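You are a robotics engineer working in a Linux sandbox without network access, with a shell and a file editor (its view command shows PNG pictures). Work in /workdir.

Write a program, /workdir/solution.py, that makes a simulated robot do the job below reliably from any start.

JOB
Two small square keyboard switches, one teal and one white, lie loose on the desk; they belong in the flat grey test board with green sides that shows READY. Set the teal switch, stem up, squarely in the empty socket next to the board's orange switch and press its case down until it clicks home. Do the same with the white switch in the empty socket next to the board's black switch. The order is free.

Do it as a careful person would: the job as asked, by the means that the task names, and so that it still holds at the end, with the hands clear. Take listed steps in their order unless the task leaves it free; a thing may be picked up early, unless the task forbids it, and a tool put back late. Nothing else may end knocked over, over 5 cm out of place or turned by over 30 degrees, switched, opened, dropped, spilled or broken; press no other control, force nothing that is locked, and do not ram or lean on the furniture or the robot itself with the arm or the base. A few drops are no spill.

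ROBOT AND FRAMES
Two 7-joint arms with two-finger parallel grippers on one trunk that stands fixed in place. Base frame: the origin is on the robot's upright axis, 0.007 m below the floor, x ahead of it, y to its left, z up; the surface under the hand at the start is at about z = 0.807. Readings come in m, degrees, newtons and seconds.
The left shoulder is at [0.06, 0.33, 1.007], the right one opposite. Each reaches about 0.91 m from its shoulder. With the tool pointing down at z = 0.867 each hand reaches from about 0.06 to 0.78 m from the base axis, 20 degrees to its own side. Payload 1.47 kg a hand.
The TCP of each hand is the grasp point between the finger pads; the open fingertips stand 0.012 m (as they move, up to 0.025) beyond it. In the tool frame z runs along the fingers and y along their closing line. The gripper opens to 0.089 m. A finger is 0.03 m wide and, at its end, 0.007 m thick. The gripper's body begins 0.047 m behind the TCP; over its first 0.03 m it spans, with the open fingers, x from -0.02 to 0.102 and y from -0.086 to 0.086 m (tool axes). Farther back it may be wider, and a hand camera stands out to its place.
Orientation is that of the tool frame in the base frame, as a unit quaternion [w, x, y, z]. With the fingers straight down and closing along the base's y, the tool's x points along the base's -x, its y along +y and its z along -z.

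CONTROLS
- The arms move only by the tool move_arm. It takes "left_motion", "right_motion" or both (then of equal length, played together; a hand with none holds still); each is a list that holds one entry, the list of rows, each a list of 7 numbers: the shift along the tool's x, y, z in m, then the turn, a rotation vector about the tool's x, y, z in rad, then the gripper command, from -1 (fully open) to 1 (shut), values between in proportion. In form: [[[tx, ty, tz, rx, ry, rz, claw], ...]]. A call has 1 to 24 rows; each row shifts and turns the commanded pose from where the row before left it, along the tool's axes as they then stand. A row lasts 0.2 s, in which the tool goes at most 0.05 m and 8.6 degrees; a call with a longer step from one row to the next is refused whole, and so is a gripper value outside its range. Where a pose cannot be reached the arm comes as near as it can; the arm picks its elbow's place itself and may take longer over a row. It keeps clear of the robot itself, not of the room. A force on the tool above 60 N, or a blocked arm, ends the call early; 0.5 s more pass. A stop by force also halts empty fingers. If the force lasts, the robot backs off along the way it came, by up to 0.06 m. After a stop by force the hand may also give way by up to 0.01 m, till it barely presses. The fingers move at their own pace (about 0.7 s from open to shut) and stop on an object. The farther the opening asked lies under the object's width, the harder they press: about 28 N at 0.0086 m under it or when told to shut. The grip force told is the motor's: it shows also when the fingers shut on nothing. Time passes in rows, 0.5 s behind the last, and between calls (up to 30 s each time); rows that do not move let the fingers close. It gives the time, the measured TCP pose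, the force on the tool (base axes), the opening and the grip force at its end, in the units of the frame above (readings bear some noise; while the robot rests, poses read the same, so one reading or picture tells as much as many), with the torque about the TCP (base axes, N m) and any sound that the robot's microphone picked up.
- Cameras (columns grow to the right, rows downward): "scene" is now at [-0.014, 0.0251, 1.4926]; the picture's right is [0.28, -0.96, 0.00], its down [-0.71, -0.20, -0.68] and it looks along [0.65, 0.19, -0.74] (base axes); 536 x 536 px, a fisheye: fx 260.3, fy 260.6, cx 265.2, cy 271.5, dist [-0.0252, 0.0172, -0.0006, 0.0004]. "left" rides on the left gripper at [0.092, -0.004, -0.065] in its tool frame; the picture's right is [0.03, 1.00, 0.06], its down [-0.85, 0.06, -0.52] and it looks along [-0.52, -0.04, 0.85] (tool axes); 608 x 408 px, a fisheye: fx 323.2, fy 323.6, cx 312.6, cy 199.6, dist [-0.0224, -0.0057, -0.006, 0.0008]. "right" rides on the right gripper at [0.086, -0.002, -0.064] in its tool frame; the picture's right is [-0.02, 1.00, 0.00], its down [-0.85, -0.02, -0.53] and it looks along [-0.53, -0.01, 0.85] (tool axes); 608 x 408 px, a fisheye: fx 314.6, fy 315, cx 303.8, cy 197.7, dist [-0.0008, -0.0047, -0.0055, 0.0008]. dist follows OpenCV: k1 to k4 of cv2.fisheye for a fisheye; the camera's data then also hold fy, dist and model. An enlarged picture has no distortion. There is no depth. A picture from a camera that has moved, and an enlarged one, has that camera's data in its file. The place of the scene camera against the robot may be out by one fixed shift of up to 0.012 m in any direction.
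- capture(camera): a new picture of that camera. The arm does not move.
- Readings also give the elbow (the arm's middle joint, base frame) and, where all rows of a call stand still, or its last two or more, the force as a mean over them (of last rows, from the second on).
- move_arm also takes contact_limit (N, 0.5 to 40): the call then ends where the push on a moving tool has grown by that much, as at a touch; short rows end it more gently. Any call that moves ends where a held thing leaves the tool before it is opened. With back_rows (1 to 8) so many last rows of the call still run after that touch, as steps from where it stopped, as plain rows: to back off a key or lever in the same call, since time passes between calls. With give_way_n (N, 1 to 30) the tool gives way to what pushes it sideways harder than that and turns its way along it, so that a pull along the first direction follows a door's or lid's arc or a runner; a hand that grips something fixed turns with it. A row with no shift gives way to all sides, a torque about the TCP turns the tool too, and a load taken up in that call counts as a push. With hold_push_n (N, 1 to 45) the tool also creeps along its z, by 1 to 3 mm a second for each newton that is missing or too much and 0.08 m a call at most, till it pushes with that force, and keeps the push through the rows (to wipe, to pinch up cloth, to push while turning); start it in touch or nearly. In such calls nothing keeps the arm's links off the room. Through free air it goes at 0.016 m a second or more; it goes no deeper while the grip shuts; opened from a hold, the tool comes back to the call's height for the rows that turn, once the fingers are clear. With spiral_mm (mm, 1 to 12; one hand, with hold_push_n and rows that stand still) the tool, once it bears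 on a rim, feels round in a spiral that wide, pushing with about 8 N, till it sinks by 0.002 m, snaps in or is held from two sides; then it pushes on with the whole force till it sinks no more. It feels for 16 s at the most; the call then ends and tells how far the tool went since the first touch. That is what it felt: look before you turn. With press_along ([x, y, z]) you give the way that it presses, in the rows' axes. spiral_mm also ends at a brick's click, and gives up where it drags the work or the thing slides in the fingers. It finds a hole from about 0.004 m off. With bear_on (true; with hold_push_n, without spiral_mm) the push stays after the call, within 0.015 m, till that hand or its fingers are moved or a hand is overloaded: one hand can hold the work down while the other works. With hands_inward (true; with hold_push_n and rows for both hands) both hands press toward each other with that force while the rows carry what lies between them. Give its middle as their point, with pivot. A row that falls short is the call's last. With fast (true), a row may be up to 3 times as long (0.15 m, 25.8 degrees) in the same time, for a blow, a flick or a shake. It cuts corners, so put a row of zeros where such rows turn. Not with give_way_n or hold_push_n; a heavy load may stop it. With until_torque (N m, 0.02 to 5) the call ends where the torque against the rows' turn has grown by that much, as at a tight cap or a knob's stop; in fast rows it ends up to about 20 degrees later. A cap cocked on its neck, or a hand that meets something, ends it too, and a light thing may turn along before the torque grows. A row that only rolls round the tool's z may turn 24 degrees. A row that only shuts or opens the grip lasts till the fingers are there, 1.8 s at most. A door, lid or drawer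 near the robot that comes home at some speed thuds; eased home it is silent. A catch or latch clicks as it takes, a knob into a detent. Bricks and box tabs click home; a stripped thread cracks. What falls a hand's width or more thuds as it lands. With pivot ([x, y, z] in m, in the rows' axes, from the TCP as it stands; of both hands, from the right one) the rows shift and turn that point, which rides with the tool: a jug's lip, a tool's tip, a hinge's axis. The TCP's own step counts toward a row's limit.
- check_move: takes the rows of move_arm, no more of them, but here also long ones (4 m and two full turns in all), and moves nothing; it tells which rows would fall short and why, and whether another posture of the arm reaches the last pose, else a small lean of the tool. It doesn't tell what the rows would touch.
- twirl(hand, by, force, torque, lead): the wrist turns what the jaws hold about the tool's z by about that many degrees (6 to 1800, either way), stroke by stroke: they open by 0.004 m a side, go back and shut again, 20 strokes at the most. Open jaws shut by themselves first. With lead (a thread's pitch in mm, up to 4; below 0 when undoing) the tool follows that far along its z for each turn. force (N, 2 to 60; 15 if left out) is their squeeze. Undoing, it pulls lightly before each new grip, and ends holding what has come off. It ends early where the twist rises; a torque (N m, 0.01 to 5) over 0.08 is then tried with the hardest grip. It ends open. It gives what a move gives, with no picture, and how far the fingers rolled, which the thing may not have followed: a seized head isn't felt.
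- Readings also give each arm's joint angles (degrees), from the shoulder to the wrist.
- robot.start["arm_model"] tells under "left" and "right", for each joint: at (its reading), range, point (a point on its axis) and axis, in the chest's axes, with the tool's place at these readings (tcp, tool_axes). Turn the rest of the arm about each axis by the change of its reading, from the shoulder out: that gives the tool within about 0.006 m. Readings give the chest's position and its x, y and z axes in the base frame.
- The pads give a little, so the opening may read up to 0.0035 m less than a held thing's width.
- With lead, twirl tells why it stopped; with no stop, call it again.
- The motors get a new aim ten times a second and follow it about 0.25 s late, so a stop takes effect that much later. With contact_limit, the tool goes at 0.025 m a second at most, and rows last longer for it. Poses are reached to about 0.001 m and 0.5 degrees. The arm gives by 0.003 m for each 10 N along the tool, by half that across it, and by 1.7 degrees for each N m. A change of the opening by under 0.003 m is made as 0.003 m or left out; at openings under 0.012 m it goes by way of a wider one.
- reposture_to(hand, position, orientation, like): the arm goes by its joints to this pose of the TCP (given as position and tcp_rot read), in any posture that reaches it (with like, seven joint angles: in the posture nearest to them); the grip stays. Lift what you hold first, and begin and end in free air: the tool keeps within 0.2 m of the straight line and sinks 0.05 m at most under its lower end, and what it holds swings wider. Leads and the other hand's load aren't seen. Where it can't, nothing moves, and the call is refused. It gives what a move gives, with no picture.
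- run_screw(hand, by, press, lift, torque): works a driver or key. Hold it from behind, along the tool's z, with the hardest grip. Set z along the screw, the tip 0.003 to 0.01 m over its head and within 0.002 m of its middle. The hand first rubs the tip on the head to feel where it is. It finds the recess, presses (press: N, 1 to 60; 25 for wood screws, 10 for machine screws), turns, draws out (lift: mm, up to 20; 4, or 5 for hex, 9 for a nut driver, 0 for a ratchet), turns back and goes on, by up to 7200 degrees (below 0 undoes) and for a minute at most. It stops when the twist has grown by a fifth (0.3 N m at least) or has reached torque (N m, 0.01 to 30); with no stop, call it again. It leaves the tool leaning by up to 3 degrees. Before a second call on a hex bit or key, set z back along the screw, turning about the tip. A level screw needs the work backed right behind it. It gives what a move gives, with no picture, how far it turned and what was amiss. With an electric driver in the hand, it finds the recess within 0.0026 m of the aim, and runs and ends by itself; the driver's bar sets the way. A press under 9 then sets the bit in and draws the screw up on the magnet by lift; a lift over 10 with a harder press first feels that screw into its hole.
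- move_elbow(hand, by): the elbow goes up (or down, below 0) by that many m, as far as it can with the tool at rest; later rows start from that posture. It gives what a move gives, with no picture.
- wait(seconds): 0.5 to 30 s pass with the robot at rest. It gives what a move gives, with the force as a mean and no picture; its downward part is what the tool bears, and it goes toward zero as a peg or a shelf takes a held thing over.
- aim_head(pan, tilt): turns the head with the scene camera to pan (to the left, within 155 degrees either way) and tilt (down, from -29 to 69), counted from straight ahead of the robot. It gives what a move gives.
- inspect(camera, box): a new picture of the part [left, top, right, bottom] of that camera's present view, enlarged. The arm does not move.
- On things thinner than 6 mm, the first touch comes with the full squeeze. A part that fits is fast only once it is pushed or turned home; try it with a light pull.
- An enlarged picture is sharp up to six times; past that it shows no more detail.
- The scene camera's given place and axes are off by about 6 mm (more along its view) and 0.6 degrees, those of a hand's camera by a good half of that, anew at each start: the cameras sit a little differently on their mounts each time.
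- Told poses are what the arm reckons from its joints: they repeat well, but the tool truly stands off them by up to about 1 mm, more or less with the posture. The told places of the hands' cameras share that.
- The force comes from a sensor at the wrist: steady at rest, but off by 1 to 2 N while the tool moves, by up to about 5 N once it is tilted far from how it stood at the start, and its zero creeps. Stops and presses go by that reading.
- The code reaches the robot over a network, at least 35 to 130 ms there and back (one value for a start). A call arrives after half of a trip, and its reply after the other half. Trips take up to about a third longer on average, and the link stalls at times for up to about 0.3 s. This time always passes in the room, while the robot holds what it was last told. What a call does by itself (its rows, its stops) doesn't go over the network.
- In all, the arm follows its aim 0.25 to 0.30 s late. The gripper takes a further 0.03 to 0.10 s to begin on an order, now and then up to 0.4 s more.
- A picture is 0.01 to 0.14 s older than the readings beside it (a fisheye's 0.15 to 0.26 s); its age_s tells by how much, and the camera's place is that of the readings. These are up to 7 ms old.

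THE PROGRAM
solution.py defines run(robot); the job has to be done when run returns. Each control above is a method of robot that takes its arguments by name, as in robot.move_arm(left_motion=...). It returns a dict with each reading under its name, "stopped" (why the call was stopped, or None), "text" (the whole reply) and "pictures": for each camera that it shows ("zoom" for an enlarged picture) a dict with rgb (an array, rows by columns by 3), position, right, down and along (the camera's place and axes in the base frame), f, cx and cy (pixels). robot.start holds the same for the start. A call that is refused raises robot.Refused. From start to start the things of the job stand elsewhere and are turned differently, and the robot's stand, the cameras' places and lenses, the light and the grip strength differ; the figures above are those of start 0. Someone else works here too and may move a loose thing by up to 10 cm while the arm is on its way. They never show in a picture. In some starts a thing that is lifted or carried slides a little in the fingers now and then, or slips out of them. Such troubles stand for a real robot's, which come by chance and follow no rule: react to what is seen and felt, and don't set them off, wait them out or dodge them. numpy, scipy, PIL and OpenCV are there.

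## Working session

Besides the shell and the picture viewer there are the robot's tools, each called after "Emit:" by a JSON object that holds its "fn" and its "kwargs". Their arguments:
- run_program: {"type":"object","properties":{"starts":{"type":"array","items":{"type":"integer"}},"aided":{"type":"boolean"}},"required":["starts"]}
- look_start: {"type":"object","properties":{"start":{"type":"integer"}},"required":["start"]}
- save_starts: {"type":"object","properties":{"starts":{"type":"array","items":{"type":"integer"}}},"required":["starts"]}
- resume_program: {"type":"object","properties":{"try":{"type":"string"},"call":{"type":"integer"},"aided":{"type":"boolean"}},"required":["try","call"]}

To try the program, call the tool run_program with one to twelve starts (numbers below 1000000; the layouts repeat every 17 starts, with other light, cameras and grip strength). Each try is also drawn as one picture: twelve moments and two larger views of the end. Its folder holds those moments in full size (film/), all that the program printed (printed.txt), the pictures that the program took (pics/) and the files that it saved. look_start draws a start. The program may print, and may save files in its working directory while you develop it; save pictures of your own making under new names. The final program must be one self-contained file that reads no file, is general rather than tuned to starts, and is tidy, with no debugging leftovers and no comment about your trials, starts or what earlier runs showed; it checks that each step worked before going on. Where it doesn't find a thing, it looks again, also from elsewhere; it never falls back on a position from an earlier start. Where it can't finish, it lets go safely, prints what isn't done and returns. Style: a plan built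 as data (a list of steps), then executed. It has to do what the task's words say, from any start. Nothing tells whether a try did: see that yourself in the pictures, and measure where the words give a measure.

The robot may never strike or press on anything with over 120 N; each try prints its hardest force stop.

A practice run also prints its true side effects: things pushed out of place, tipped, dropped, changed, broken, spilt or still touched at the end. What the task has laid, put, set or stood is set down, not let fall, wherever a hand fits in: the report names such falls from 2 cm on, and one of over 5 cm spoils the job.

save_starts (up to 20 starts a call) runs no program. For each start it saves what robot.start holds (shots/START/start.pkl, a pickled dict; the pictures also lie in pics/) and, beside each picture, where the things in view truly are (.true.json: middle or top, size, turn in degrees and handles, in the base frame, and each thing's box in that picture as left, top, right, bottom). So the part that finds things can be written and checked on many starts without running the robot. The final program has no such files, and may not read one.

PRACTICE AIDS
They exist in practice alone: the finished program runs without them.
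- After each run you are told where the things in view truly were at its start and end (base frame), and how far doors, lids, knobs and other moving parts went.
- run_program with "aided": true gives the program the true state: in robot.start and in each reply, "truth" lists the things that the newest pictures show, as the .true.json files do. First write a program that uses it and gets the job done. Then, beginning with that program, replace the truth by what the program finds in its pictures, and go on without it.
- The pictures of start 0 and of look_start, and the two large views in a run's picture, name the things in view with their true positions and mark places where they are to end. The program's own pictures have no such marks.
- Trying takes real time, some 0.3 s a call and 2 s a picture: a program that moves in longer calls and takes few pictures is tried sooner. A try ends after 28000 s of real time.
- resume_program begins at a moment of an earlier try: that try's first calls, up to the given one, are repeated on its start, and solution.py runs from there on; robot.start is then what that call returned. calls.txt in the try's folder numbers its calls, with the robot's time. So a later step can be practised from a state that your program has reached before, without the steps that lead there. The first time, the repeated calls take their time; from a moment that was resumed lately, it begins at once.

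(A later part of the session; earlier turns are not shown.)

Emit:
{"fn": "run_program", "kwargs": {"starts": [14,34,35,36,37,38,39,40], "aided": true}}

```text
start 14: the program ran to its end; ended at 116 s after 88 calls; force stops 0; side effects: none; picture: runs/014_start14/film.png
truly, at the start (base frame, m): hot-swap board middle [0.622, -0.092, 0.817], turned 74.0 degrees; hot-swap switch middle [0.602, -0.107, 0.832], turned 74.0 degrees; hot-swap switch middle [0.613, -0.069, 0.832], turned 74.0 degrees; desk standing height button middle [0.397, -0.164, 0.744], slid to -0.0 (shut 0.0, open 0.002); desk sitting height button middle [0.4, -0.135, 0.744], slid to -0.0 (shut 0.0, open 0.002); desk down button middle [0.402, -0.107, 0.744], slid to -0.0 (shut 0.0, open 0.002); computer glass door middle [0.636, -0.444, 0.932], turned to 0.0 degrees (shut 0.0, open 100.0); desk up button middle [0.405, -0.078, 0.744], slid to -0.0 (shut 0.0, open 0.002); hot-swap switch middle [0.606, 0.109, 0.815], turned -98.0 degrees; hot-swap board test button middle [0.663, -0.042, 0.829], slid to -0.0 (shut 0.0, open 0.002); hot-swap switch middle [0.7, 0.09, 0.815], turned -96.0 degrees; mouse middle [0.77, 0.318, 0.83], turned -107.0 degrees
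truly, at the end (base frame, m): hot-swap board middle [0.621, -0.092, 0.817], turned 74.0 degrees; desk standing height button middle [0.397, -0.164, 0.744], slid to -0.0 (shut 0.0, open 0.002); computer glass door middle [0.636, -0.444, 0.932], turned to 0.0 degrees (shut 0.0, open 100.0); desk sitting height button middle [0.4, -0.135, 0.744], slid to -0.0 (shut 0.0, open 0.002); desk down button middle [0.402, -0.107, 0.744], slid to -0.0 (shut 0.0, open 0.002); desk up button middle [0.405, -0.078, 0.744], slid to -0.0 (shut 0.0, open 0.002); hot-swap switch middle [0.59, -0.145, 0.832], turned -106.0 degrees
truly, parts that move: desk standing height button slides from 0 (shut) to 2 (open) mm: -0 at the start, -0 to -0 on the way, -0 at the end; desk sitting height button slides from 0 (shut) to 2 (open) mm: -0 at the start, -0 to -0 on the way, -0 at the end; desk down button slides from 0 (shut) to 2 (open) mm: -0 at the start, -0 to -0 on the way, -0 at the end; computer glass door turns from 0 (shut) to 100 (open) degrees: 0 at the start, 0 to 0 on the way, 0 at the end; desk up button slides from 0 (shut) to 2 (open) mm: -0 at the start, -0 to -0 on the way, -0 at the end; hot-swap board test button slides from 0 (shut) to 2 (open) mm: -0 at the start, -0 to -0 on the way, -0 at the end; mini radio tuning dial turns from 0 (shut) to 270 (open) degrees: 0 at the start, 0 to 0 on the way, 0 at the end; desk keyboard second control key slides from 0 (shut) to 4 (open) mm: -0 at the start, -0 to -0 on the way, -0 at the end
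Done: seating the teal switch next to the orange one.
Done: seating the white switch next to the black one.
time 116.2 fits 22

start 34: the program ran to its end; ended at 837 s after 618 calls; force stops 0; side effects: none; picture: runs/014_start34/film.png
truly, at the start (base frame, m): hot-swap board middle [0.328, 0.012, 0.817], turned 129.0 degrees; mouse middle [0.534, 0.405, 0.83], turned -95.0 degrees; mouse scroll wheel middle [0.563, 0.396, 0.837], turned to 0.0 degrees (shut 0.0, open 360.0); hot-swap switch middle [0.499, 0.18, 0.815], turned -84.0 degrees; hot-swap switch middle [0.405, 0.168, 0.815], turned -80.0 degrees; desk keyboard second control key middle [0.507, 0.549, 0.836], slid to -0.0 (shut 0.0, open 0.004); hot-swap switch middle [0.33, -0.013, 0.831], turned 129.0 degrees; desk keyboard second shift key middle [0.523, 0.566, 0.836], slid to -0.0 (shut 0.0, open 0.004); desk keyboard menu key middle [0.503, 0.573, 0.836], slid to -0.0 (shut 0.0, open 0.004); desk keyboard enter key middle [0.543, 0.565, 0.836], slid to -0.0 (shut 0.0, open 0.004); hot-swap switch middle [0.304, 0.018, 0.831], turned 129.0 degrees; monitor power button middle [0.769, 0.351, 1.018], slid to -0.0 (shut 0.0, open 0.002); desk keyboard backslash key middle [0.563, 0.56, 0.836], slid to -0.0 (shut 0.0, open 0.004); hot-swap board test button middle [0.31, 0.075, 0.829], slid to -0.0 (shut 0.0, open 0.002); computer glass door middle [0.563, -0.368, 0.932], turned to 0.0 degrees (shut 0.0, open 100.0); desk keyboard function key middle [0.499, 0.596, 0.836], slid to -0.0 (shut 0.0, open 0.004)
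truly, at the end (base frame, m): hot-swap board middle [0.328, 0.012, 0.817], turned 129.0 degrees; computer glass door middle [0.563, -0.368, 0.932], turned to 0.0 degrees (shut 0.0, open 100.0); hot-swap switch middle [0.406, 0.167, 0.815], turned -79.0 degrees; hot-swap board test button middle [0.31, 0.075, 0.829], slid to -0.0 (shut 0.0, open 0.002); mouse middle [0.534, 0.405, 0.83], turned -95.0 degrees; hot-swap switch middle [0.504, 0.178, 0.815], turned -84.0 degrees; desk standing height button middle [0.271, -0.145, 0.744], slid to -0.0 (shut 0.0, open 0.002); desk keyboard second control key middle [0.507, 0.549, 0.836], slid to -0.0 (shut 0.0, open 0.004); desk sitting height button middle [0.267, -0.116, 0.744], slid to -0.0 (shut 0.0, open 0.002); hot-swap switch middle [0.304, 0.018, 0.831], turned 129.0 degrees; hot-swap switch middle [0.33, -0.013, 0.831], turned 129.0 degrees; desk keyboard menu key middle [0.503, 0.573, 0.836], slid to -0.0 (shut 0.0, open 0.004); desk down button middle [0.264, -0.087, 0.744], slid to -0.0 (shut 0.0, open 0.002); desk keyboard second shift key middle [0.523, 0.566, 0.836], slid to -0.0 (shut 0.0, open 0.004); desk keyboard function key middle [0.499, 0.596, 0.836], slid to -0.0 (shut 0.0, open 0.004); desk keyboard enter key middle [0.543, 0.565, 0.836], slid to -0.0 (shut 0.0, open 0.004)
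truly, parts that move: mouse scroll wheel turns from 0 (shut) to 360 (open) degrees: 0 at the start, 0 to 0 on the way, 0 at the end; desk keyboard second control key slides from 0 (shut) to 4 (open) mm: -0 at the start, -0 to -0 on the way, -0 at the end; desk keyboard second shift key slides from 0 (shut) to 4 (open) mm: -0 at the start, -0 to -0 on the way, -0 at the end; desk keyboard menu key slides from 0 (shut) to 4 (open) mm: -0 at the start, -0 to -0 on the way, -0 at the end; desk keyboard enter key slides from 0 (shut) to 4 (open) mm: -0 at the start, -0 to -0 on the way, -0 at the end; monitor power button slides from 0 (shut) to 2 (open) mm: -0 at the start, -0 to -0 on the way, -0 at the end; desk keyboard backslash key slides from 0 (shut) to 4 (open) mm: -0 at the start, -0 to -0 on the way, -0 at the end; hot-swap board test button slides from 0 (shut) to 2 (open) mm: -0 at the start, -0 to -0 on the way, -0 at the end
Could not set the teal switch in its socket: the arm does not reach
Could not set the teal switch in its socket: the arm does not reach
Could not set the teal switch in its socket: the arm does not reach
Could not set the teal switch in its socket: the arm does not reach
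Could not set the teal switch in its socket: the arm does not reach
Could not set the teal switch in its socket: the arm does not reach
Could not set the teal switch in its socket: the arm does not reach
Could not set the teal switch in its socket: the arm does not reach
Could not set the teal switch in its socket: the arm does not reach
Could not set the teal switch in its socket: the arm does not reach
Could not set the white switch in its socket: the arm does not reach
Could not set the white switch in its socket: the arm does not reach
Could not set the white switch in its socket: the arm does not reach
Could not set the white switch in its socket: the arm does not reach
Could not set the white switch in its socket: the arm does not reach
Could not set the white switch in its socket: the arm does not reach
Could not set the white switch in its socket: the arm does not reach
Could not set the white switch in its socket: the arm does not reach
Could not set the white switch in its socket: the arm does not reach
Could not set the white switch in its socket: the arm does not reach
NOT done (it is loose): seating the teal switch next to the orange one.
NOT done (it is loose): seating the white switch next to the black one.
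time 836.6 fits 102

start 35: the program ran to its end; ended at 608 s after 666 calls; force stops 0; side effects: hotswap/switch4 tipped; picture: runs/014_start35/film.png
truly, at the start (base frame, m): hot-swap board middle [0.431, -0.06, 0.805], turned -71.0 degrees; hot-swap board test button middle [0.427, -0.125, 0.817], slid to -0.0 (shut 0.0, open 0.002); hot-swap switch middle [0.452, -0.074, 0.82], turned -71.0 degrees; hot-swap switch middle [0.439, -0.036, 0.82], turned -71.0 degrees; hot-swap switch middle [0.526, 0.121, 0.803], turned -90.0 degrees; desk standing height button middle [0.381, -0.19, 0.732], slid to -0.0 (shut 0.0, open 0.002); desk sitting height button middle [0.378, -0.161, 0.732], slid to -0.0 (shut 0.0, open 0.002); desk down button middle [0.376, -0.132, 0.732], slid to -0.0 (shut 0.0, open 0.002); desk up button middle [0.373, -0.103, 0.732], slid to -0.0 (shut 0.0, open 0.002); hot-swap switch middle [0.636, 0.139, 0.803], turned -82.0 degrees; computer glass door middle [0.666, -0.422, 0.92], turned to 0.0 degrees (shut 0.0, open 100.0); mouse middle [0.661, 0.351, 0.818], turned -97.0 degrees; mouse scroll wheel middle [0.69, 0.341, 0.825], turned to -0.0 degrees (shut 0.0, open 360.0); desk keyboard second control key middle [0.638, 0.496, 0.825], slid to -0.0 (shut 0.0, open 0.004); desk keyboard menu key middle [0.635, 0.52, 0.825], slid to -0.0 (shut 0.0, open 0.004); desk keyboard second shift key middle [0.655, 0.513, 0.824], slid to -0.0 (shut 0.0, open 0.004)
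truly, at the end (base frame, m): hot-swap board middle [0.431, -0.059, 0.805], turned -71.0 degrees; hot-swap board test button middle [0.426, -0.124, 0.817], slid to -0.0 (shut 0.0, open 0.002); desk standing height button middle [0.381, -0.19, 0.732], slid to -0.0 (shut 0.0, open 0.002); desk sitting height button middle [0.378, -0.161, 0.732], slid to -0.0 (shut 0.0, open 0.002); hot-swap switch middle [0.451, -0.073, 0.82], turned -71.0 degrees; desk down button middle [0.376, -0.132, 0.732], slid to -0.0 (shut 0.0, open 0.002); desk up button middle [0.373, -0.103, 0.732], slid to -0.0 (shut 0.0, open 0.002); hot-swap switch middle [0.438, -0.036, 0.82], turned -71.0 degrees; computer glass door middle [0.666, -0.422, 0.92], turned to 0.0 degrees (shut 0.0, open 100.0); hot-swap switch middle [0.478, 0.052, 0.803], turned -177.0 degrees; hot-swap switch middle [0.426, 0.002, 0.82], turned -72.0 degrees
truly, parts that move: hot-swap board test button slides from 0 (shut) to 2 (open) mm: -0 at the start, -0 to -0 on the way, -0 at the end; desk standing height button slides from 0 (shut) to 2 (open) mm: -0 at the start, -0 to -0 on the way, -0 at the end; desk sitting height button slides from 0 (shut) to 2 (open) mm: -0 at the start, -0 to -0 on the way, -0 at the end; desk down button slides from 0 (shut) to 2 (open) mm: -0 at the start, -0 to -0 on the way, -0 at the end; desk up button slides from 0 (shut) to 2 (open) mm: -0 at the start, -0 to -0 on the way, -0 at the end; computer glass door turns from 0 (shut) to 100 (open) degrees: 0 at the start, 0 to 0 on the way, 0 at the end; mouse scroll wheel turns from 0 (shut) to 360 (open) degrees: -0 at the start, -0 to -0 on the way, -0 at the end; desk keyboard second control key slides from 0 (shut) to 4 (open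) mm: -0 at the start, -0 to -0 on the way, -0 at the end
Could not set the white switch in its socket: stopped in row 10 (left hand): the held thing left the tool; the commanded pose is now the measured one
Could not find the white switch: it is not to be seen
Could not find the white switch: it is not to be seen
Could not go to the white switch: it is no longer where it was
Could not find the white switch: it is not to be seen
Could not go to the white switch: it is no longer where it was
Could not find the white switch: it is not to be seen
Could not find the white switch: it is not to be seen
Could not go to the white switch: it is no longer where it was
Could not find the white switch: it is not to be seen
Done: seating the teal switch next to the orange one.
NOT done (it is loose): seating the white switch next to the black one.
time 608.4 fits 240

start 36: the program ran to its end; ended at 103 s after 80 calls; force stops 0; side effects: none; picture: runs/014_start36/film.png
truly, at the start (base frame, m): hot-swap board middle [0.321, 0.053, 0.801], turned -102.0 degrees; hot-swap switch middle [0.331, 0.03, 0.816], turned -102.0 degrees; hot-swap board test button middle [0.284, -0.001, 0.813], slid to -0.0 (shut 0.0, open 0.002); hot-swap switch middle [0.34, 0.069, 0.816], turned -102.0 degrees; hot-swap switch middle [0.428, 0.106, 0.799], turned -84.0 degrees; mouse middle [0.555, 0.349, 0.814], turned -97.0 degrees; desk up button middle [0.268, -0.106, 0.728], slid to -0.0 (shut 0.0, open 0.002); desk keyboard second control key middle [0.531, 0.494, 0.821], slid to -0.0 (shut 0.0, open 0.004); hot-swap switch middle [0.533, 0.123, 0.799], turned -83.0 degrees; desk down button middle [0.27, -0.135, 0.728], slid to -0.0 (shut 0.0, open 0.002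); desk sitting height button middle [0.273, -0.164, 0.728], slid to -0.0 (shut 0.0, open 0.002); desk keyboard menu key middle [0.528, 0.518, 0.821], slid to -0.0 (shut 0.0, open 0.004); desk standing height button middle [0.276, -0.193, 0.728], slid to -0.0 (shut 0.0, open 0.002); desk keyboard second shift key middle [0.548, 0.511, 0.821], slid to -0.0 (shut 0.0, open 0.004); desk keyboard function key middle [0.525, 0.542, 0.821], slid to -0.0 (shut 0.0, open 0.004); desk keyboard enter key middle [0.568, 0.509, 0.82], slid to -0.0 (shut 0.0, open 0.004)
truly, at the end (base frame, m): hot-swap board middle [0.317, 0.057, 0.801], turned -102.0 degrees; computer glass door middle [0.561, -0.424, 0.916], turned to 0.0 degrees (shut 0.0, open 100.0); hot-swap switch middle [0.344, 0.113, 0.816], turned -101.0 degrees; hot-swap switch middle [0.336, 0.074, 0.816], turned -102.0 degrees; desk standing height button middle [0.276, -0.193, 0.728], slid to -0.0 (shut 0.0, open 0.002); mouse middle [0.555, 0.349, 0.814], turned -97.0 degrees; desk sitting height button middle [0.273, -0.164, 0.728], slid to -0.0 (shut 0.0, open 0.002); desk keyboard second control key middle [0.531, 0.494, 0.821], slid to -0.0 (shut 0.0, open 0.004); mouse scroll wheel middle [0.584, 0.339, 0.821], turned to 0.0 degrees (shut 0.0, open 360.0); hot-swap switch middle [0.328, 0.035, 0.816], turned -102.0 degrees; desk down button middle [0.27, -0.135, 0.728], slid to -0.0 (shut 0.0, open 0.002); desk keyboard menu key middle [0.528, 0.518, 0.821], slid to -0.0 (shut 0.0, open 0.004); desk keyboard function key middle [0.525, 0.542, 0.821], slid to -0.0 (shut 0.0, open 0.004); desk keyboard second shift key middle [0.548, 0.511, 0.821], slid to -0.0 (shut 0.0, open 0.004); wrist rest middle [0.413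, 0.611, 0.803], turned -83.0 degrees; desk up button middle [0.268, -0.106, 0.728], slid to -0.0 (shut 0.0, open 0.002)
truly, parts that move: hot-swap board test button slides from 0 (shut) to 2 (open) mm: -0 at the start, -0 to -0 on the way, -0 at the end; desk up button slides from 0 (shut) to 2 (open) mm: -0 at the start, -0 to -0 on the way, -0 at the end; desk keyboard second control key slides from 0 (shut) to 4 (open) mm: -0 at the start, -0 to -0 on the way, -0 at the end; desk down button slides from 0 (shut) to 2 (open) mm: -0 at the start, -0 to -0 on the way, -0 at the end; desk sitting height button slides from 0 (shut) to 2 (open) mm: -0 at the start, -0 to -0 on the way, -0 at the end; desk keyboard menu key slides from 0 (shut) to 4 (open) mm: -0 at the start, -0 to -0 on the way, -0 at the end; desk standing height button slides from 0 (shut) to 2 (open) mm: -0 at the start, -0 to -0 on the way, -0 at the end; desk keyboard second shift key slides from 0 (shut) to 4 (open) mm: -0 at the start, -0 to -0 on the way, -0 at the end
Done: seating the teal switch next to the orange one.
Done: seating the white switch next to the black one.
time 102.9 fits 17

start 37: the program ran to its end; ended at 71 s after 62 calls; force stops 0; side effects: none; picture: runs/014_start37/film.png
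truly, at the start (base frame, m): hot-swap board middle [0.486, -0.031, 0.806], turned 105.0 degrees; hot-swap switch middle [0.476, -0.054, 0.821], turned 105.0 degrees; mouse middle [0.564, 0.395, 0.819], turned -95.0 degrees; hot-swap switch middle [0.466, -0.015, 0.821], turned 105.0 degrees; hot-swap switch middle [0.44, 0.146, 0.805], turned -80.0 degrees; hot-swap board test button middle [0.494, 0.034, 0.818], slid to -0.0 (shut 0.0, open 0.002); hot-swap switch middle [0.55, 0.163, 0.805], turned -88.0 degrees; desk keyboard second control key middle [0.537, 0.54, 0.826], slid to -0.0 (shut 0.0, open 0.004); desk keyboard menu key middle [0.534, 0.563, 0.826], slid to -0.0 (shut 0.0, open 0.004); desk keyboard second shift key middle [0.554, 0.557, 0.826], slid to -0.0 (shut 0.0, open 0.004); desk keyboard enter key middle [0.573, 0.555, 0.825], slid to -0.0 (shut 0.0, open 0.004); desk keyboard backslash key middle [0.593, 0.551, 0.826], slid to -0.0 (shut 0.0, open 0.004); computer glass door middle [0.588, -0.378, 0.922], turned to 0.0 degrees (shut 0.0, open 100.0); desk keyboard function key middle [0.53, 0.587, 0.826], slid to -0.0 (shut 0.0, open 0.004); desk keyboard backspace key middle [0.611, 0.558, 0.826], slid to -0.0 (shut 0.0, open 0.004); desk keyboard slash key middle [0.548, 0.592, 0.826], slid to -0.0 (shut 0.0, open 0.004)
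truly, at the end (base frame, m): hot-swap board middle [0.486, -0.031, 0.806], turned 105.0 degrees; computer glass door middle [0.588, -0.378, 0.922], turned to 0.0 degrees (shut 0.0, open 100.0); hot-swap switch middle [0.44, 0.146, 0.805], turned -80.0 degrees; desk standing height button middle [0.297, -0.153, 0.733], slid to -0.0 (shut 0.0, open 0.002); mouse middle [0.564, 0.395, 0.819], turned -95.0 degrees; desk sitting height button middle [0.294, -0.124, 0.733], slid to -0.0 (shut 0.0, open 0.002); desk down button middle [0.29, -0.095, 0.733], slid to -0.0 (shut 0.0, open 0.002); desk keyboard second control key middle [0.537, 0.54, 0.826], slid to -0.0 (shut 0.0, open 0.004); hot-swap switch middle [0.55, 0.163, 0.805], turned -88.0 degrees; hot-swap switch middle [0.476, -0.054, 0.821], turned 105.0 degrees; desk keyboard menu key middle [0.534, 0.563, 0.826], slid to -0.0 (shut 0.0, open 0.004); desk up button middle [0.287, -0.066, 0.733], slid to -0.0 (shut 0.0, open 0.002); desk keyboard second shift key middle [0.554, 0.557, 0.826], slid to -0.0 (shut 0.0, open 0.004); desk keyboard function key middle [0.53, 0.587, 0.826], slid to -0.0 (shut 0.0, open 0.004); wrist rest middle [0.417, 0.654, 0.808], turned -81.0 degrees; hot-swap switch middle [0.466, -0.015, 0.821], turned 105.0 degrees
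truly, parts that move: hot-swap board test button slides from 0 (shut) to 2 (open) mm: -0 at the start, -0 to -0 on the way, -0 at the end; desk keyboard second control key slides from 0 (shut) to 4 (open) mm: -0 at the start, -0 to -0 on the way, -0 at the end; desk keyboard menu key slides from 0 (shut) to 4 (open) mm: -0 at the start, -0 to -0 on the way, -0 at the end; desk keyboard second shift key slides from 0 (shut) to 4 (open) mm: -0 at the start, -0 to -0 on the way, -0 at the end; desk keyboard enter key slides from 0 (shut) to 4 (open) mm: -0 at the start, -0 to -0 on the way, -0 at the end; desk keyboard backslash key slides from 0 (shut) to 4 (open) mm: -0 at the start, -0 to -0 on the way, -0 at the end; computer glass door turns from 0 (shut) to 100 (open) degrees: 0 at the start, 0 to 0 on the way, 0 at the end; desk keyboard function key slides from 0 (shut) to 4 (open) mm: -0 at the start, -0 to -0 on the way, -0 at the end
Could not find the board: the arm does not reach
Could not find the board: the arm does not reach
Could not find the board: the arm does not reach
Could not find the board: the arm does not reach
Could not find the board: the arm does not reach
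Could not find the board: the arm does not reach
Could not find the board: the arm does not reach
Could not find the board: the arm does not reach
Could not find the board: the arm does not reach
Could not find the board: the arm does not reach
Could not find the board: the arm does not reach
Could not find the board: the arm does not reach
Could not find the board: the arm does not reach
Could not find the board: the arm does not reach
Could not find the board: the arm does not reach
Could not find the board: the arm does not reach
Could not find the board: the arm does not reach
Could not find the board: the arm does not reach
Could not find the board: the arm does not reach
Could not find the board: the arm does not reach
NOT done (it is loose): seating the teal switch next to the orange one.
NOT done (it is loose): seating the white switch next to the black one.
time 70.9 fits 0

start 38: the program ran to its end; ended at 99 s after 79 calls; force stops 0; side effects: none; picture: runs/014_start38/film.png
truly, at the start (base frame, m): hot-swap board middle [0.432, -0.015, 0.817], turned 71.0 degrees; hot-swap switch middle [0.447, 0.158, 0.815], turned -89.0 degrees; hot-swap switch middle [0.411, -0.029, 0.831], turned 71.0 degrees; hot-swap switch middle [0.424, 0.009, 0.831], turned 71.0 degrees; hot-swap switch middle [0.533, 0.165, 0.815], turned -81.0 degrees; hot-swap board test button middle [0.475, 0.034, 0.829], slid to -0.0 (shut 0.0, open 0.002); mouse middle [0.564, 0.4, 0.83], turned -96.0 degrees; desk sitting height button middle [0.288, -0.116, 0.744], slid to -0.0 (shut 0.0, open 0.002); desk down button middle [0.285, -0.087, 0.744], slid to -0.0 (shut 0.0, open 0.002); desk standing height button middle [0.291, -0.145, 0.744], slid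 to -0.0 (shut 0.0, open 0.002); desk up button middle [0.282, -0.058, 0.744], slid to -0.0 (shut 0.0, open 0.002); computer glass door middle [0.579, -0.373, 0.932], turned to 0.0 degrees (shut 0.0, open 100.0); desk keyboard second control key middle [0.539, 0.545, 0.836], slid to -0.0 (shut 0.0, open 0.004); desk keyboard menu key middle [0.536, 0.569, 0.836], slid to -0.0 (shut 0.0, open 0.004); desk keyboard second shift key middle [0.556, 0.562, 0.836], slid to -0.0 (shut 0.0, open 0.004); desk keyboard enter key middle [0.575, 0.56, 0.836], slid to -0.0 (shut 0.0, open 0.004)
truly, at the end (base frame, m): hot-swap board middle [0.432, -0.014, 0.817], turned 71.0 degrees; computer glass door middle [0.579, -0.373, 0.932], turned to 0.0 degrees (shut 0.0, open 100.0); computer power button middle [0.596, -0.514, 1.067], slid to -0.0 (shut 0.0, open 0.002); hot-swap switch middle [0.398, -0.066, 0.832], turned -108.0 degrees; desk standing height button middle [0.291, -0.145, 0.744], slid to -0.0 (shut 0.0, open 0.002); mouse middle [0.564, 0.4, 0.83], turned -96.0 degrees; desk sitting height button middle [0.288, -0.116, 0.744], slid to -0.0 (shut 0.0, open 0.002); mouse scroll wheel middle [0.593, 0.39, 0.837], turned to 0.0 degrees (shut 0.0, open 360.0); hot-swap switch middle [0.437, 0.047, 0.832], turned -108.0 degrees; hot-swap switch middle [0.411, -0.028, 0.832], turned 71.0 degrees; desk down button middle [0.285, -0.087, 0.744], slid to -0.0 (shut 0.0, open 0.002); desk keyboard second control key middle [0.539, 0.545, 0.836], slid to -0.0 (shut 0.0, open 0.004); desk keyboard menu key middle [0.536, 0.569, 0.836], slid to -0.0 (shut 0.0, open 0.004); hot-swap switch middle [0.424, 0.009, 0.832], turned 71.0 degrees; desk up button middle [0.282, -0.058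, 0.744], slid to -0.0 (shut 0.0, open 0.002); hot-swap board test button middle [0.475, 0.034, 0.829], slid to -0.0 (shut 0.0, open 0.002)
truly, parts that move: hot-swap board test button slides from 0 (shut) to 2 (open) mm: -0 at the start, -0 to -0 on the way, -0 at the end; desk sitting height button slides from 0 (shut) to 2 (open) mm: -0 at the start, -0 to -0 on the way, -0 at the end; desk down button slides from 0 (shut) to 2 (open) mm: -0 at the start, -0 to -0 on the way, -0 at the end; desk standing height button slides from 0 (shut) to 2 (open) mm: -0 at the start, -0 to -0 on the way, -0 at the end; desk up button slides from 0 (shut) to 2 (open) mm: -0 at the start, -0 to -0 on the way, -0 at the end; computer glass door turns from 0 (shut) to 100 (open) degrees: 0 at the start, 0 to 0 on the way, 0 at the end; desk keyboard second control key slides from 0 (shut) to 4 (open) mm: -0 at the start, -0 to -0 on the way, -0 at the end; desk keyboard menu key slides from 0 (shut) to 4 (open) mm: -0 at the start, -0 to -0 on the way, -0 at the end
Done: seating the teal switch next to the orange one.
Done: seating the white switch next to the black one.
time 99.0 fits 19

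start 39: the program ran to its end; ended at 102 s after 78 calls; force stops 0; side effects: none; picture: runs/014_start39/film.png
truly, at the start (base frame, m): hot-swap board middle [0.424, -0.042, 0.809], turned 34.0 degrees; hot-swap switch middle [0.399, -0.04, 0.823], turned 34.0 degrees; hot-swap switch middle [0.433, -0.018, 0.823], turned 34.0 degrees; hot-swap board test button middle [0.488, -0.03, 0.821], slid to -0.0 (shut 0.0, open 0.002); hot-swap switch middle [0.427, 0.133, 0.807], turned -79.0 degrees; hot-swap switch middle [0.536, 0.16, 0.807], turned -87.0 degrees; desk down button middle [0.28, -0.109, 0.736], slid to -0.0 (shut 0.0, open 0.002); desk up button middle [0.276, -0.081, 0.736], slid to -0.0 (shut 0.0, open 0.002); desk sitting height button middle [0.283, -0.138, 0.736], slid to -0.0 (shut 0.0, open 0.002); desk standing height button middle [0.287, -0.167, 0.736], slid to -0.0 (shut 0.0, open 0.002); mouse middle [0.551, 0.382, 0.822], turned -95.0 degrees; computer glass door middle [0.578, -0.391, 0.924], turned to 0.0 degrees (shut 0.0, open 100.0); desk keyboard second control key middle [0.524, 0.527, 0.828], slid to -0.0 (shut 0.0, open 0.004); desk keyboard menu key middle [0.521, 0.55, 0.828], slid to -0.0 (shut 0.0, open 0.004); desk keyboard second shift key middle [0.541, 0.544, 0.828], slid to -0.0 (shut 0.0, open 0.004); mini radio tuning dial middle [0.811, 0.227, 1.01], turned to 0.0 degrees (shut 0.0, open 270.0)
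truly, at the end (base frame, m): hot-swap board middle [0.424, -0.041, 0.809], turned 33.0 degrees; computer glass door middle [0.578, -0.391, 0.924], turned to 0.0 degrees (shut 0.0, open 100.0); desk standing height button middle [0.287, -0.167, 0.736], slid to -0.0 (shut 0.0, open 0.002); mouse middle [0.551, 0.382, 0.822], turned -95.0 degrees; hot-swap switch middle [0.366, -0.062, 0.824], turned -57.0 degrees; desk sitting height button middle [0.283, -0.138, 0.736], slid to -0.0 (shut 0.0, open 0.002); mouse scroll wheel middle [0.581, 0.373, 0.829], turned to 0.0 degrees (shut 0.0, open 360.0); desk keyboard second control key middle [0.524, 0.527, 0.828], slid to -0.0 (shut 0.0, open 0.004); hot-swap switch middle [0.399, -0.04, 0.824], turned 33.0 degrees; desk down button middle [0.28, -0.109, 0.736], slid to -0.0 (shut 0.0, open 0.002); desk keyboard menu key middle [0.521, 0.55, 0.828], slid to -0.0 (shut 0.0, open 0.004); desk keyboard second shift key middle [0.541, 0.544, 0.828], slid to -0.0 (shut 0.0, open 0.004); desk keyboard function key middle [0.517, 0.574, 0.828], slid to -0.0 (shut 0.0, open 0.004); desk up button middle [0.276, -0.081, 0.736], slid to -0.0 (shut 0.0, open 0.002); wrist rest middle [0.403, 0.64, 0.811], turned -81.0 degrees; desk keyboard enter key middle [0.56, 0.542, 0.828], slid to -0.0 (shut 0.0, open 0.004)
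truly, parts that move: hot-swap board test button slides from 0 (shut) to 2 (open) mm: -0 at the start, -0 to -0 on the way, -0 at the end; desk down button slides from 0 (shut) to 2 (open) mm: -0 at the start, -0 to -0 on the way, -0 at the end; desk up button slides from 0 (shut) to 2 (open) mm: -0 at the start, -0 to -0 on the way, -0 at the end; desk sitting height button slides from 0 (shut) to 2 (open) mm: -0 at the start, -0 to -0 on the way, -0 at the end; desk standing height button slides from 0 (shut) to 2 (open) mm: -0 at the start, -0 to -0 on the way, -0 at the end; computer glass door turns from 0 (shut) to 100 (open) degrees: 0 at the start, 0 to 0 on the way, 0 at the end; desk keyboard second control key slides from 0 (shut) to 4 (open) mm: -0 at the start, -0 to -0 on the way, -0 at the end; desk keyboard menu key slides from 0 (shut) to 4 (open) mm: -0 at the start, -0 to -0 on the way, -0 at the end
Done: seating the teal switch next to the orange one.
Done: seating the white switch next to the black one.
time 101.8 fits 17

start 40: the program ran to its end; ended at 105 s after 79 calls; force stops 0; side effects: none; picture: runs/014_start40/film.png
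truly, at the start (base frame, m): hot-swap board middle [0.382, -0.061, 0.811], turned -72.0 degrees; hot-swap switch middle [0.402, -0.075, 0.825], turned -72.0 degrees; hot-swap switch middle [0.39, -0.037, 0.825], turned -72.0 degrees; hot-swap board test button middle [0.376, -0.125, 0.823], slid to -0.0 (shut 0.0, open 0.002); hot-swap switch middle [0.404, 0.127, 0.809], turned -85.0 degrees; hot-swap switch middle [0.502, 0.142, 0.809], turned -84.0 degrees; mouse middle [0.54, 0.374, 0.824], turned -97.0 degrees; mouse scroll wheel middle [0.569, 0.363, 0.831], turned to 0.0 degrees (shut 0.0, open 360.0); computer glass door middle [0.536, -0.4, 0.926], turned to 0.0 degrees (shut 0.0, open 100.0); desk keyboard second control key middle [0.519, 0.519, 0.83], slid to -0.0 (shut 0.0, open 0.004); desk keyboard menu key middle [0.516, 0.543, 0.83], slid to -0.0 (shut 0.0, open 0.004); desk keyboard second shift key middle [0.536, 0.535, 0.83], slid to -0.0 (shut 0.0, open 0.004); monitor power button middle [0.773, 0.311, 1.012], slid to -0.0 (shut 0.0, open 0.002); desk keyboard enter key middle [0.556, 0.533, 0.83], slid to -0.0 (shut 0.0, open 0.004); desk keyboard backslash key middle [0.575, 0.528, 0.83], slid to -0.0 (shut 0.0, open 0.004); desk keyboard function key middle [0.513, 0.566, 0.83], slid to -0.0 (shut 0.0, open 0.004)
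truly, at the end (base frame, m): hot-swap board middle [0.381, -0.06, 0.811], turned -73.0 degrees; computer glass door middle [0.536, -0.4, 0.926], turned to 0.0 degrees (shut 0.0, open 100.0); hot-swap board test button middle [0.375, -0.124, 0.823], slid to -0.0 (shut 0.0, open 0.002); computer power button middle [0.55, -0.541, 1.061], slid to -0.0 (shut 0.0, open 0.002); hot-swap switch middle [0.413, -0.113, 0.826], turned -73.0 degrees; mouse middle [0.54, 0.374, 0.824], turned -97.0 degrees; desk standing height button middle [0.254, -0.164, 0.738], slid to -0.0 (shut 0.0, open 0.002); hot-swap switch middle [0.401, -0.074, 0.826], turned -73.0 degrees; mouse scroll wheel middle [0.569, 0.363, 0.831], turned to 0.0 degrees (shut 0.0, open 360.0); desk keyboard second control key middle [0.519, 0.519, 0.83], slid to -0.0 (shut 0.0, open 0.004); desk sitting height button middle [0.252, -0.135, 0.738], slid to -0.0 (shut 0.0, open 0.002); desk keyboard menu key middle [0.516, 0.543, 0.83], slid to -0.0 (shut 0.0, open 0.004); hot-swap switch middle [0.39, -0.036, 0.826], turned -73.0 degrees; desk down button middle [0.249, -0.106, 0.738], slid to -0.0 (shut 0.0, open 0.002); desk keyboard second shift key middle [0.536, 0.535, 0.83], slid to -0.0 (shut 0.0, open 0.004); desk keyboard function key middle [0.513, 0.566, 0.83], slid to -0.0 (shut 0.0, open 0.004)
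truly, parts that move: hot-swap board test button slides from 0 (shut) to 2 (open) mm: -0 at the start, -0 to -0 on the way, -0 at the end; mouse scroll wheel turns from 0 (shut) to 360 (open) degrees: 0 at the start, 0 to 0 on the way, 0 at the end; computer glass door turns from 0 (shut) to 100 (open) degrees: 0 at the start, 0 to 0 on the way, 0 at the end; desk keyboard second control key slides from 0 (shut) to 4 (open) mm: -0 at the start, -0 to -0 on the way, -0 at the end; desk keyboard menu key slides from 0 (shut) to 4 (open) mm: -0 at the start, -0 to -0 on the way, -0 at the end; desk keyboard second shift key slides from 0 (shut) to 4 (open) mm: -0 at the start, -0 to -0 on the way, -0 at the end; monitor power button slides from 0 (shut) to 2 (open) mm: -0 at the start, -0 to -0 on the way, -0 at the end; desk keyboard enter key slides from 0 (shut) to 4 (open) mm: -0 at the start, -0 to -0 on the way, -0 at the end
Done: seating the teal switch next to the orange one.
Done: seating the white switch next to the black one.
time 104.8 fits 17
```

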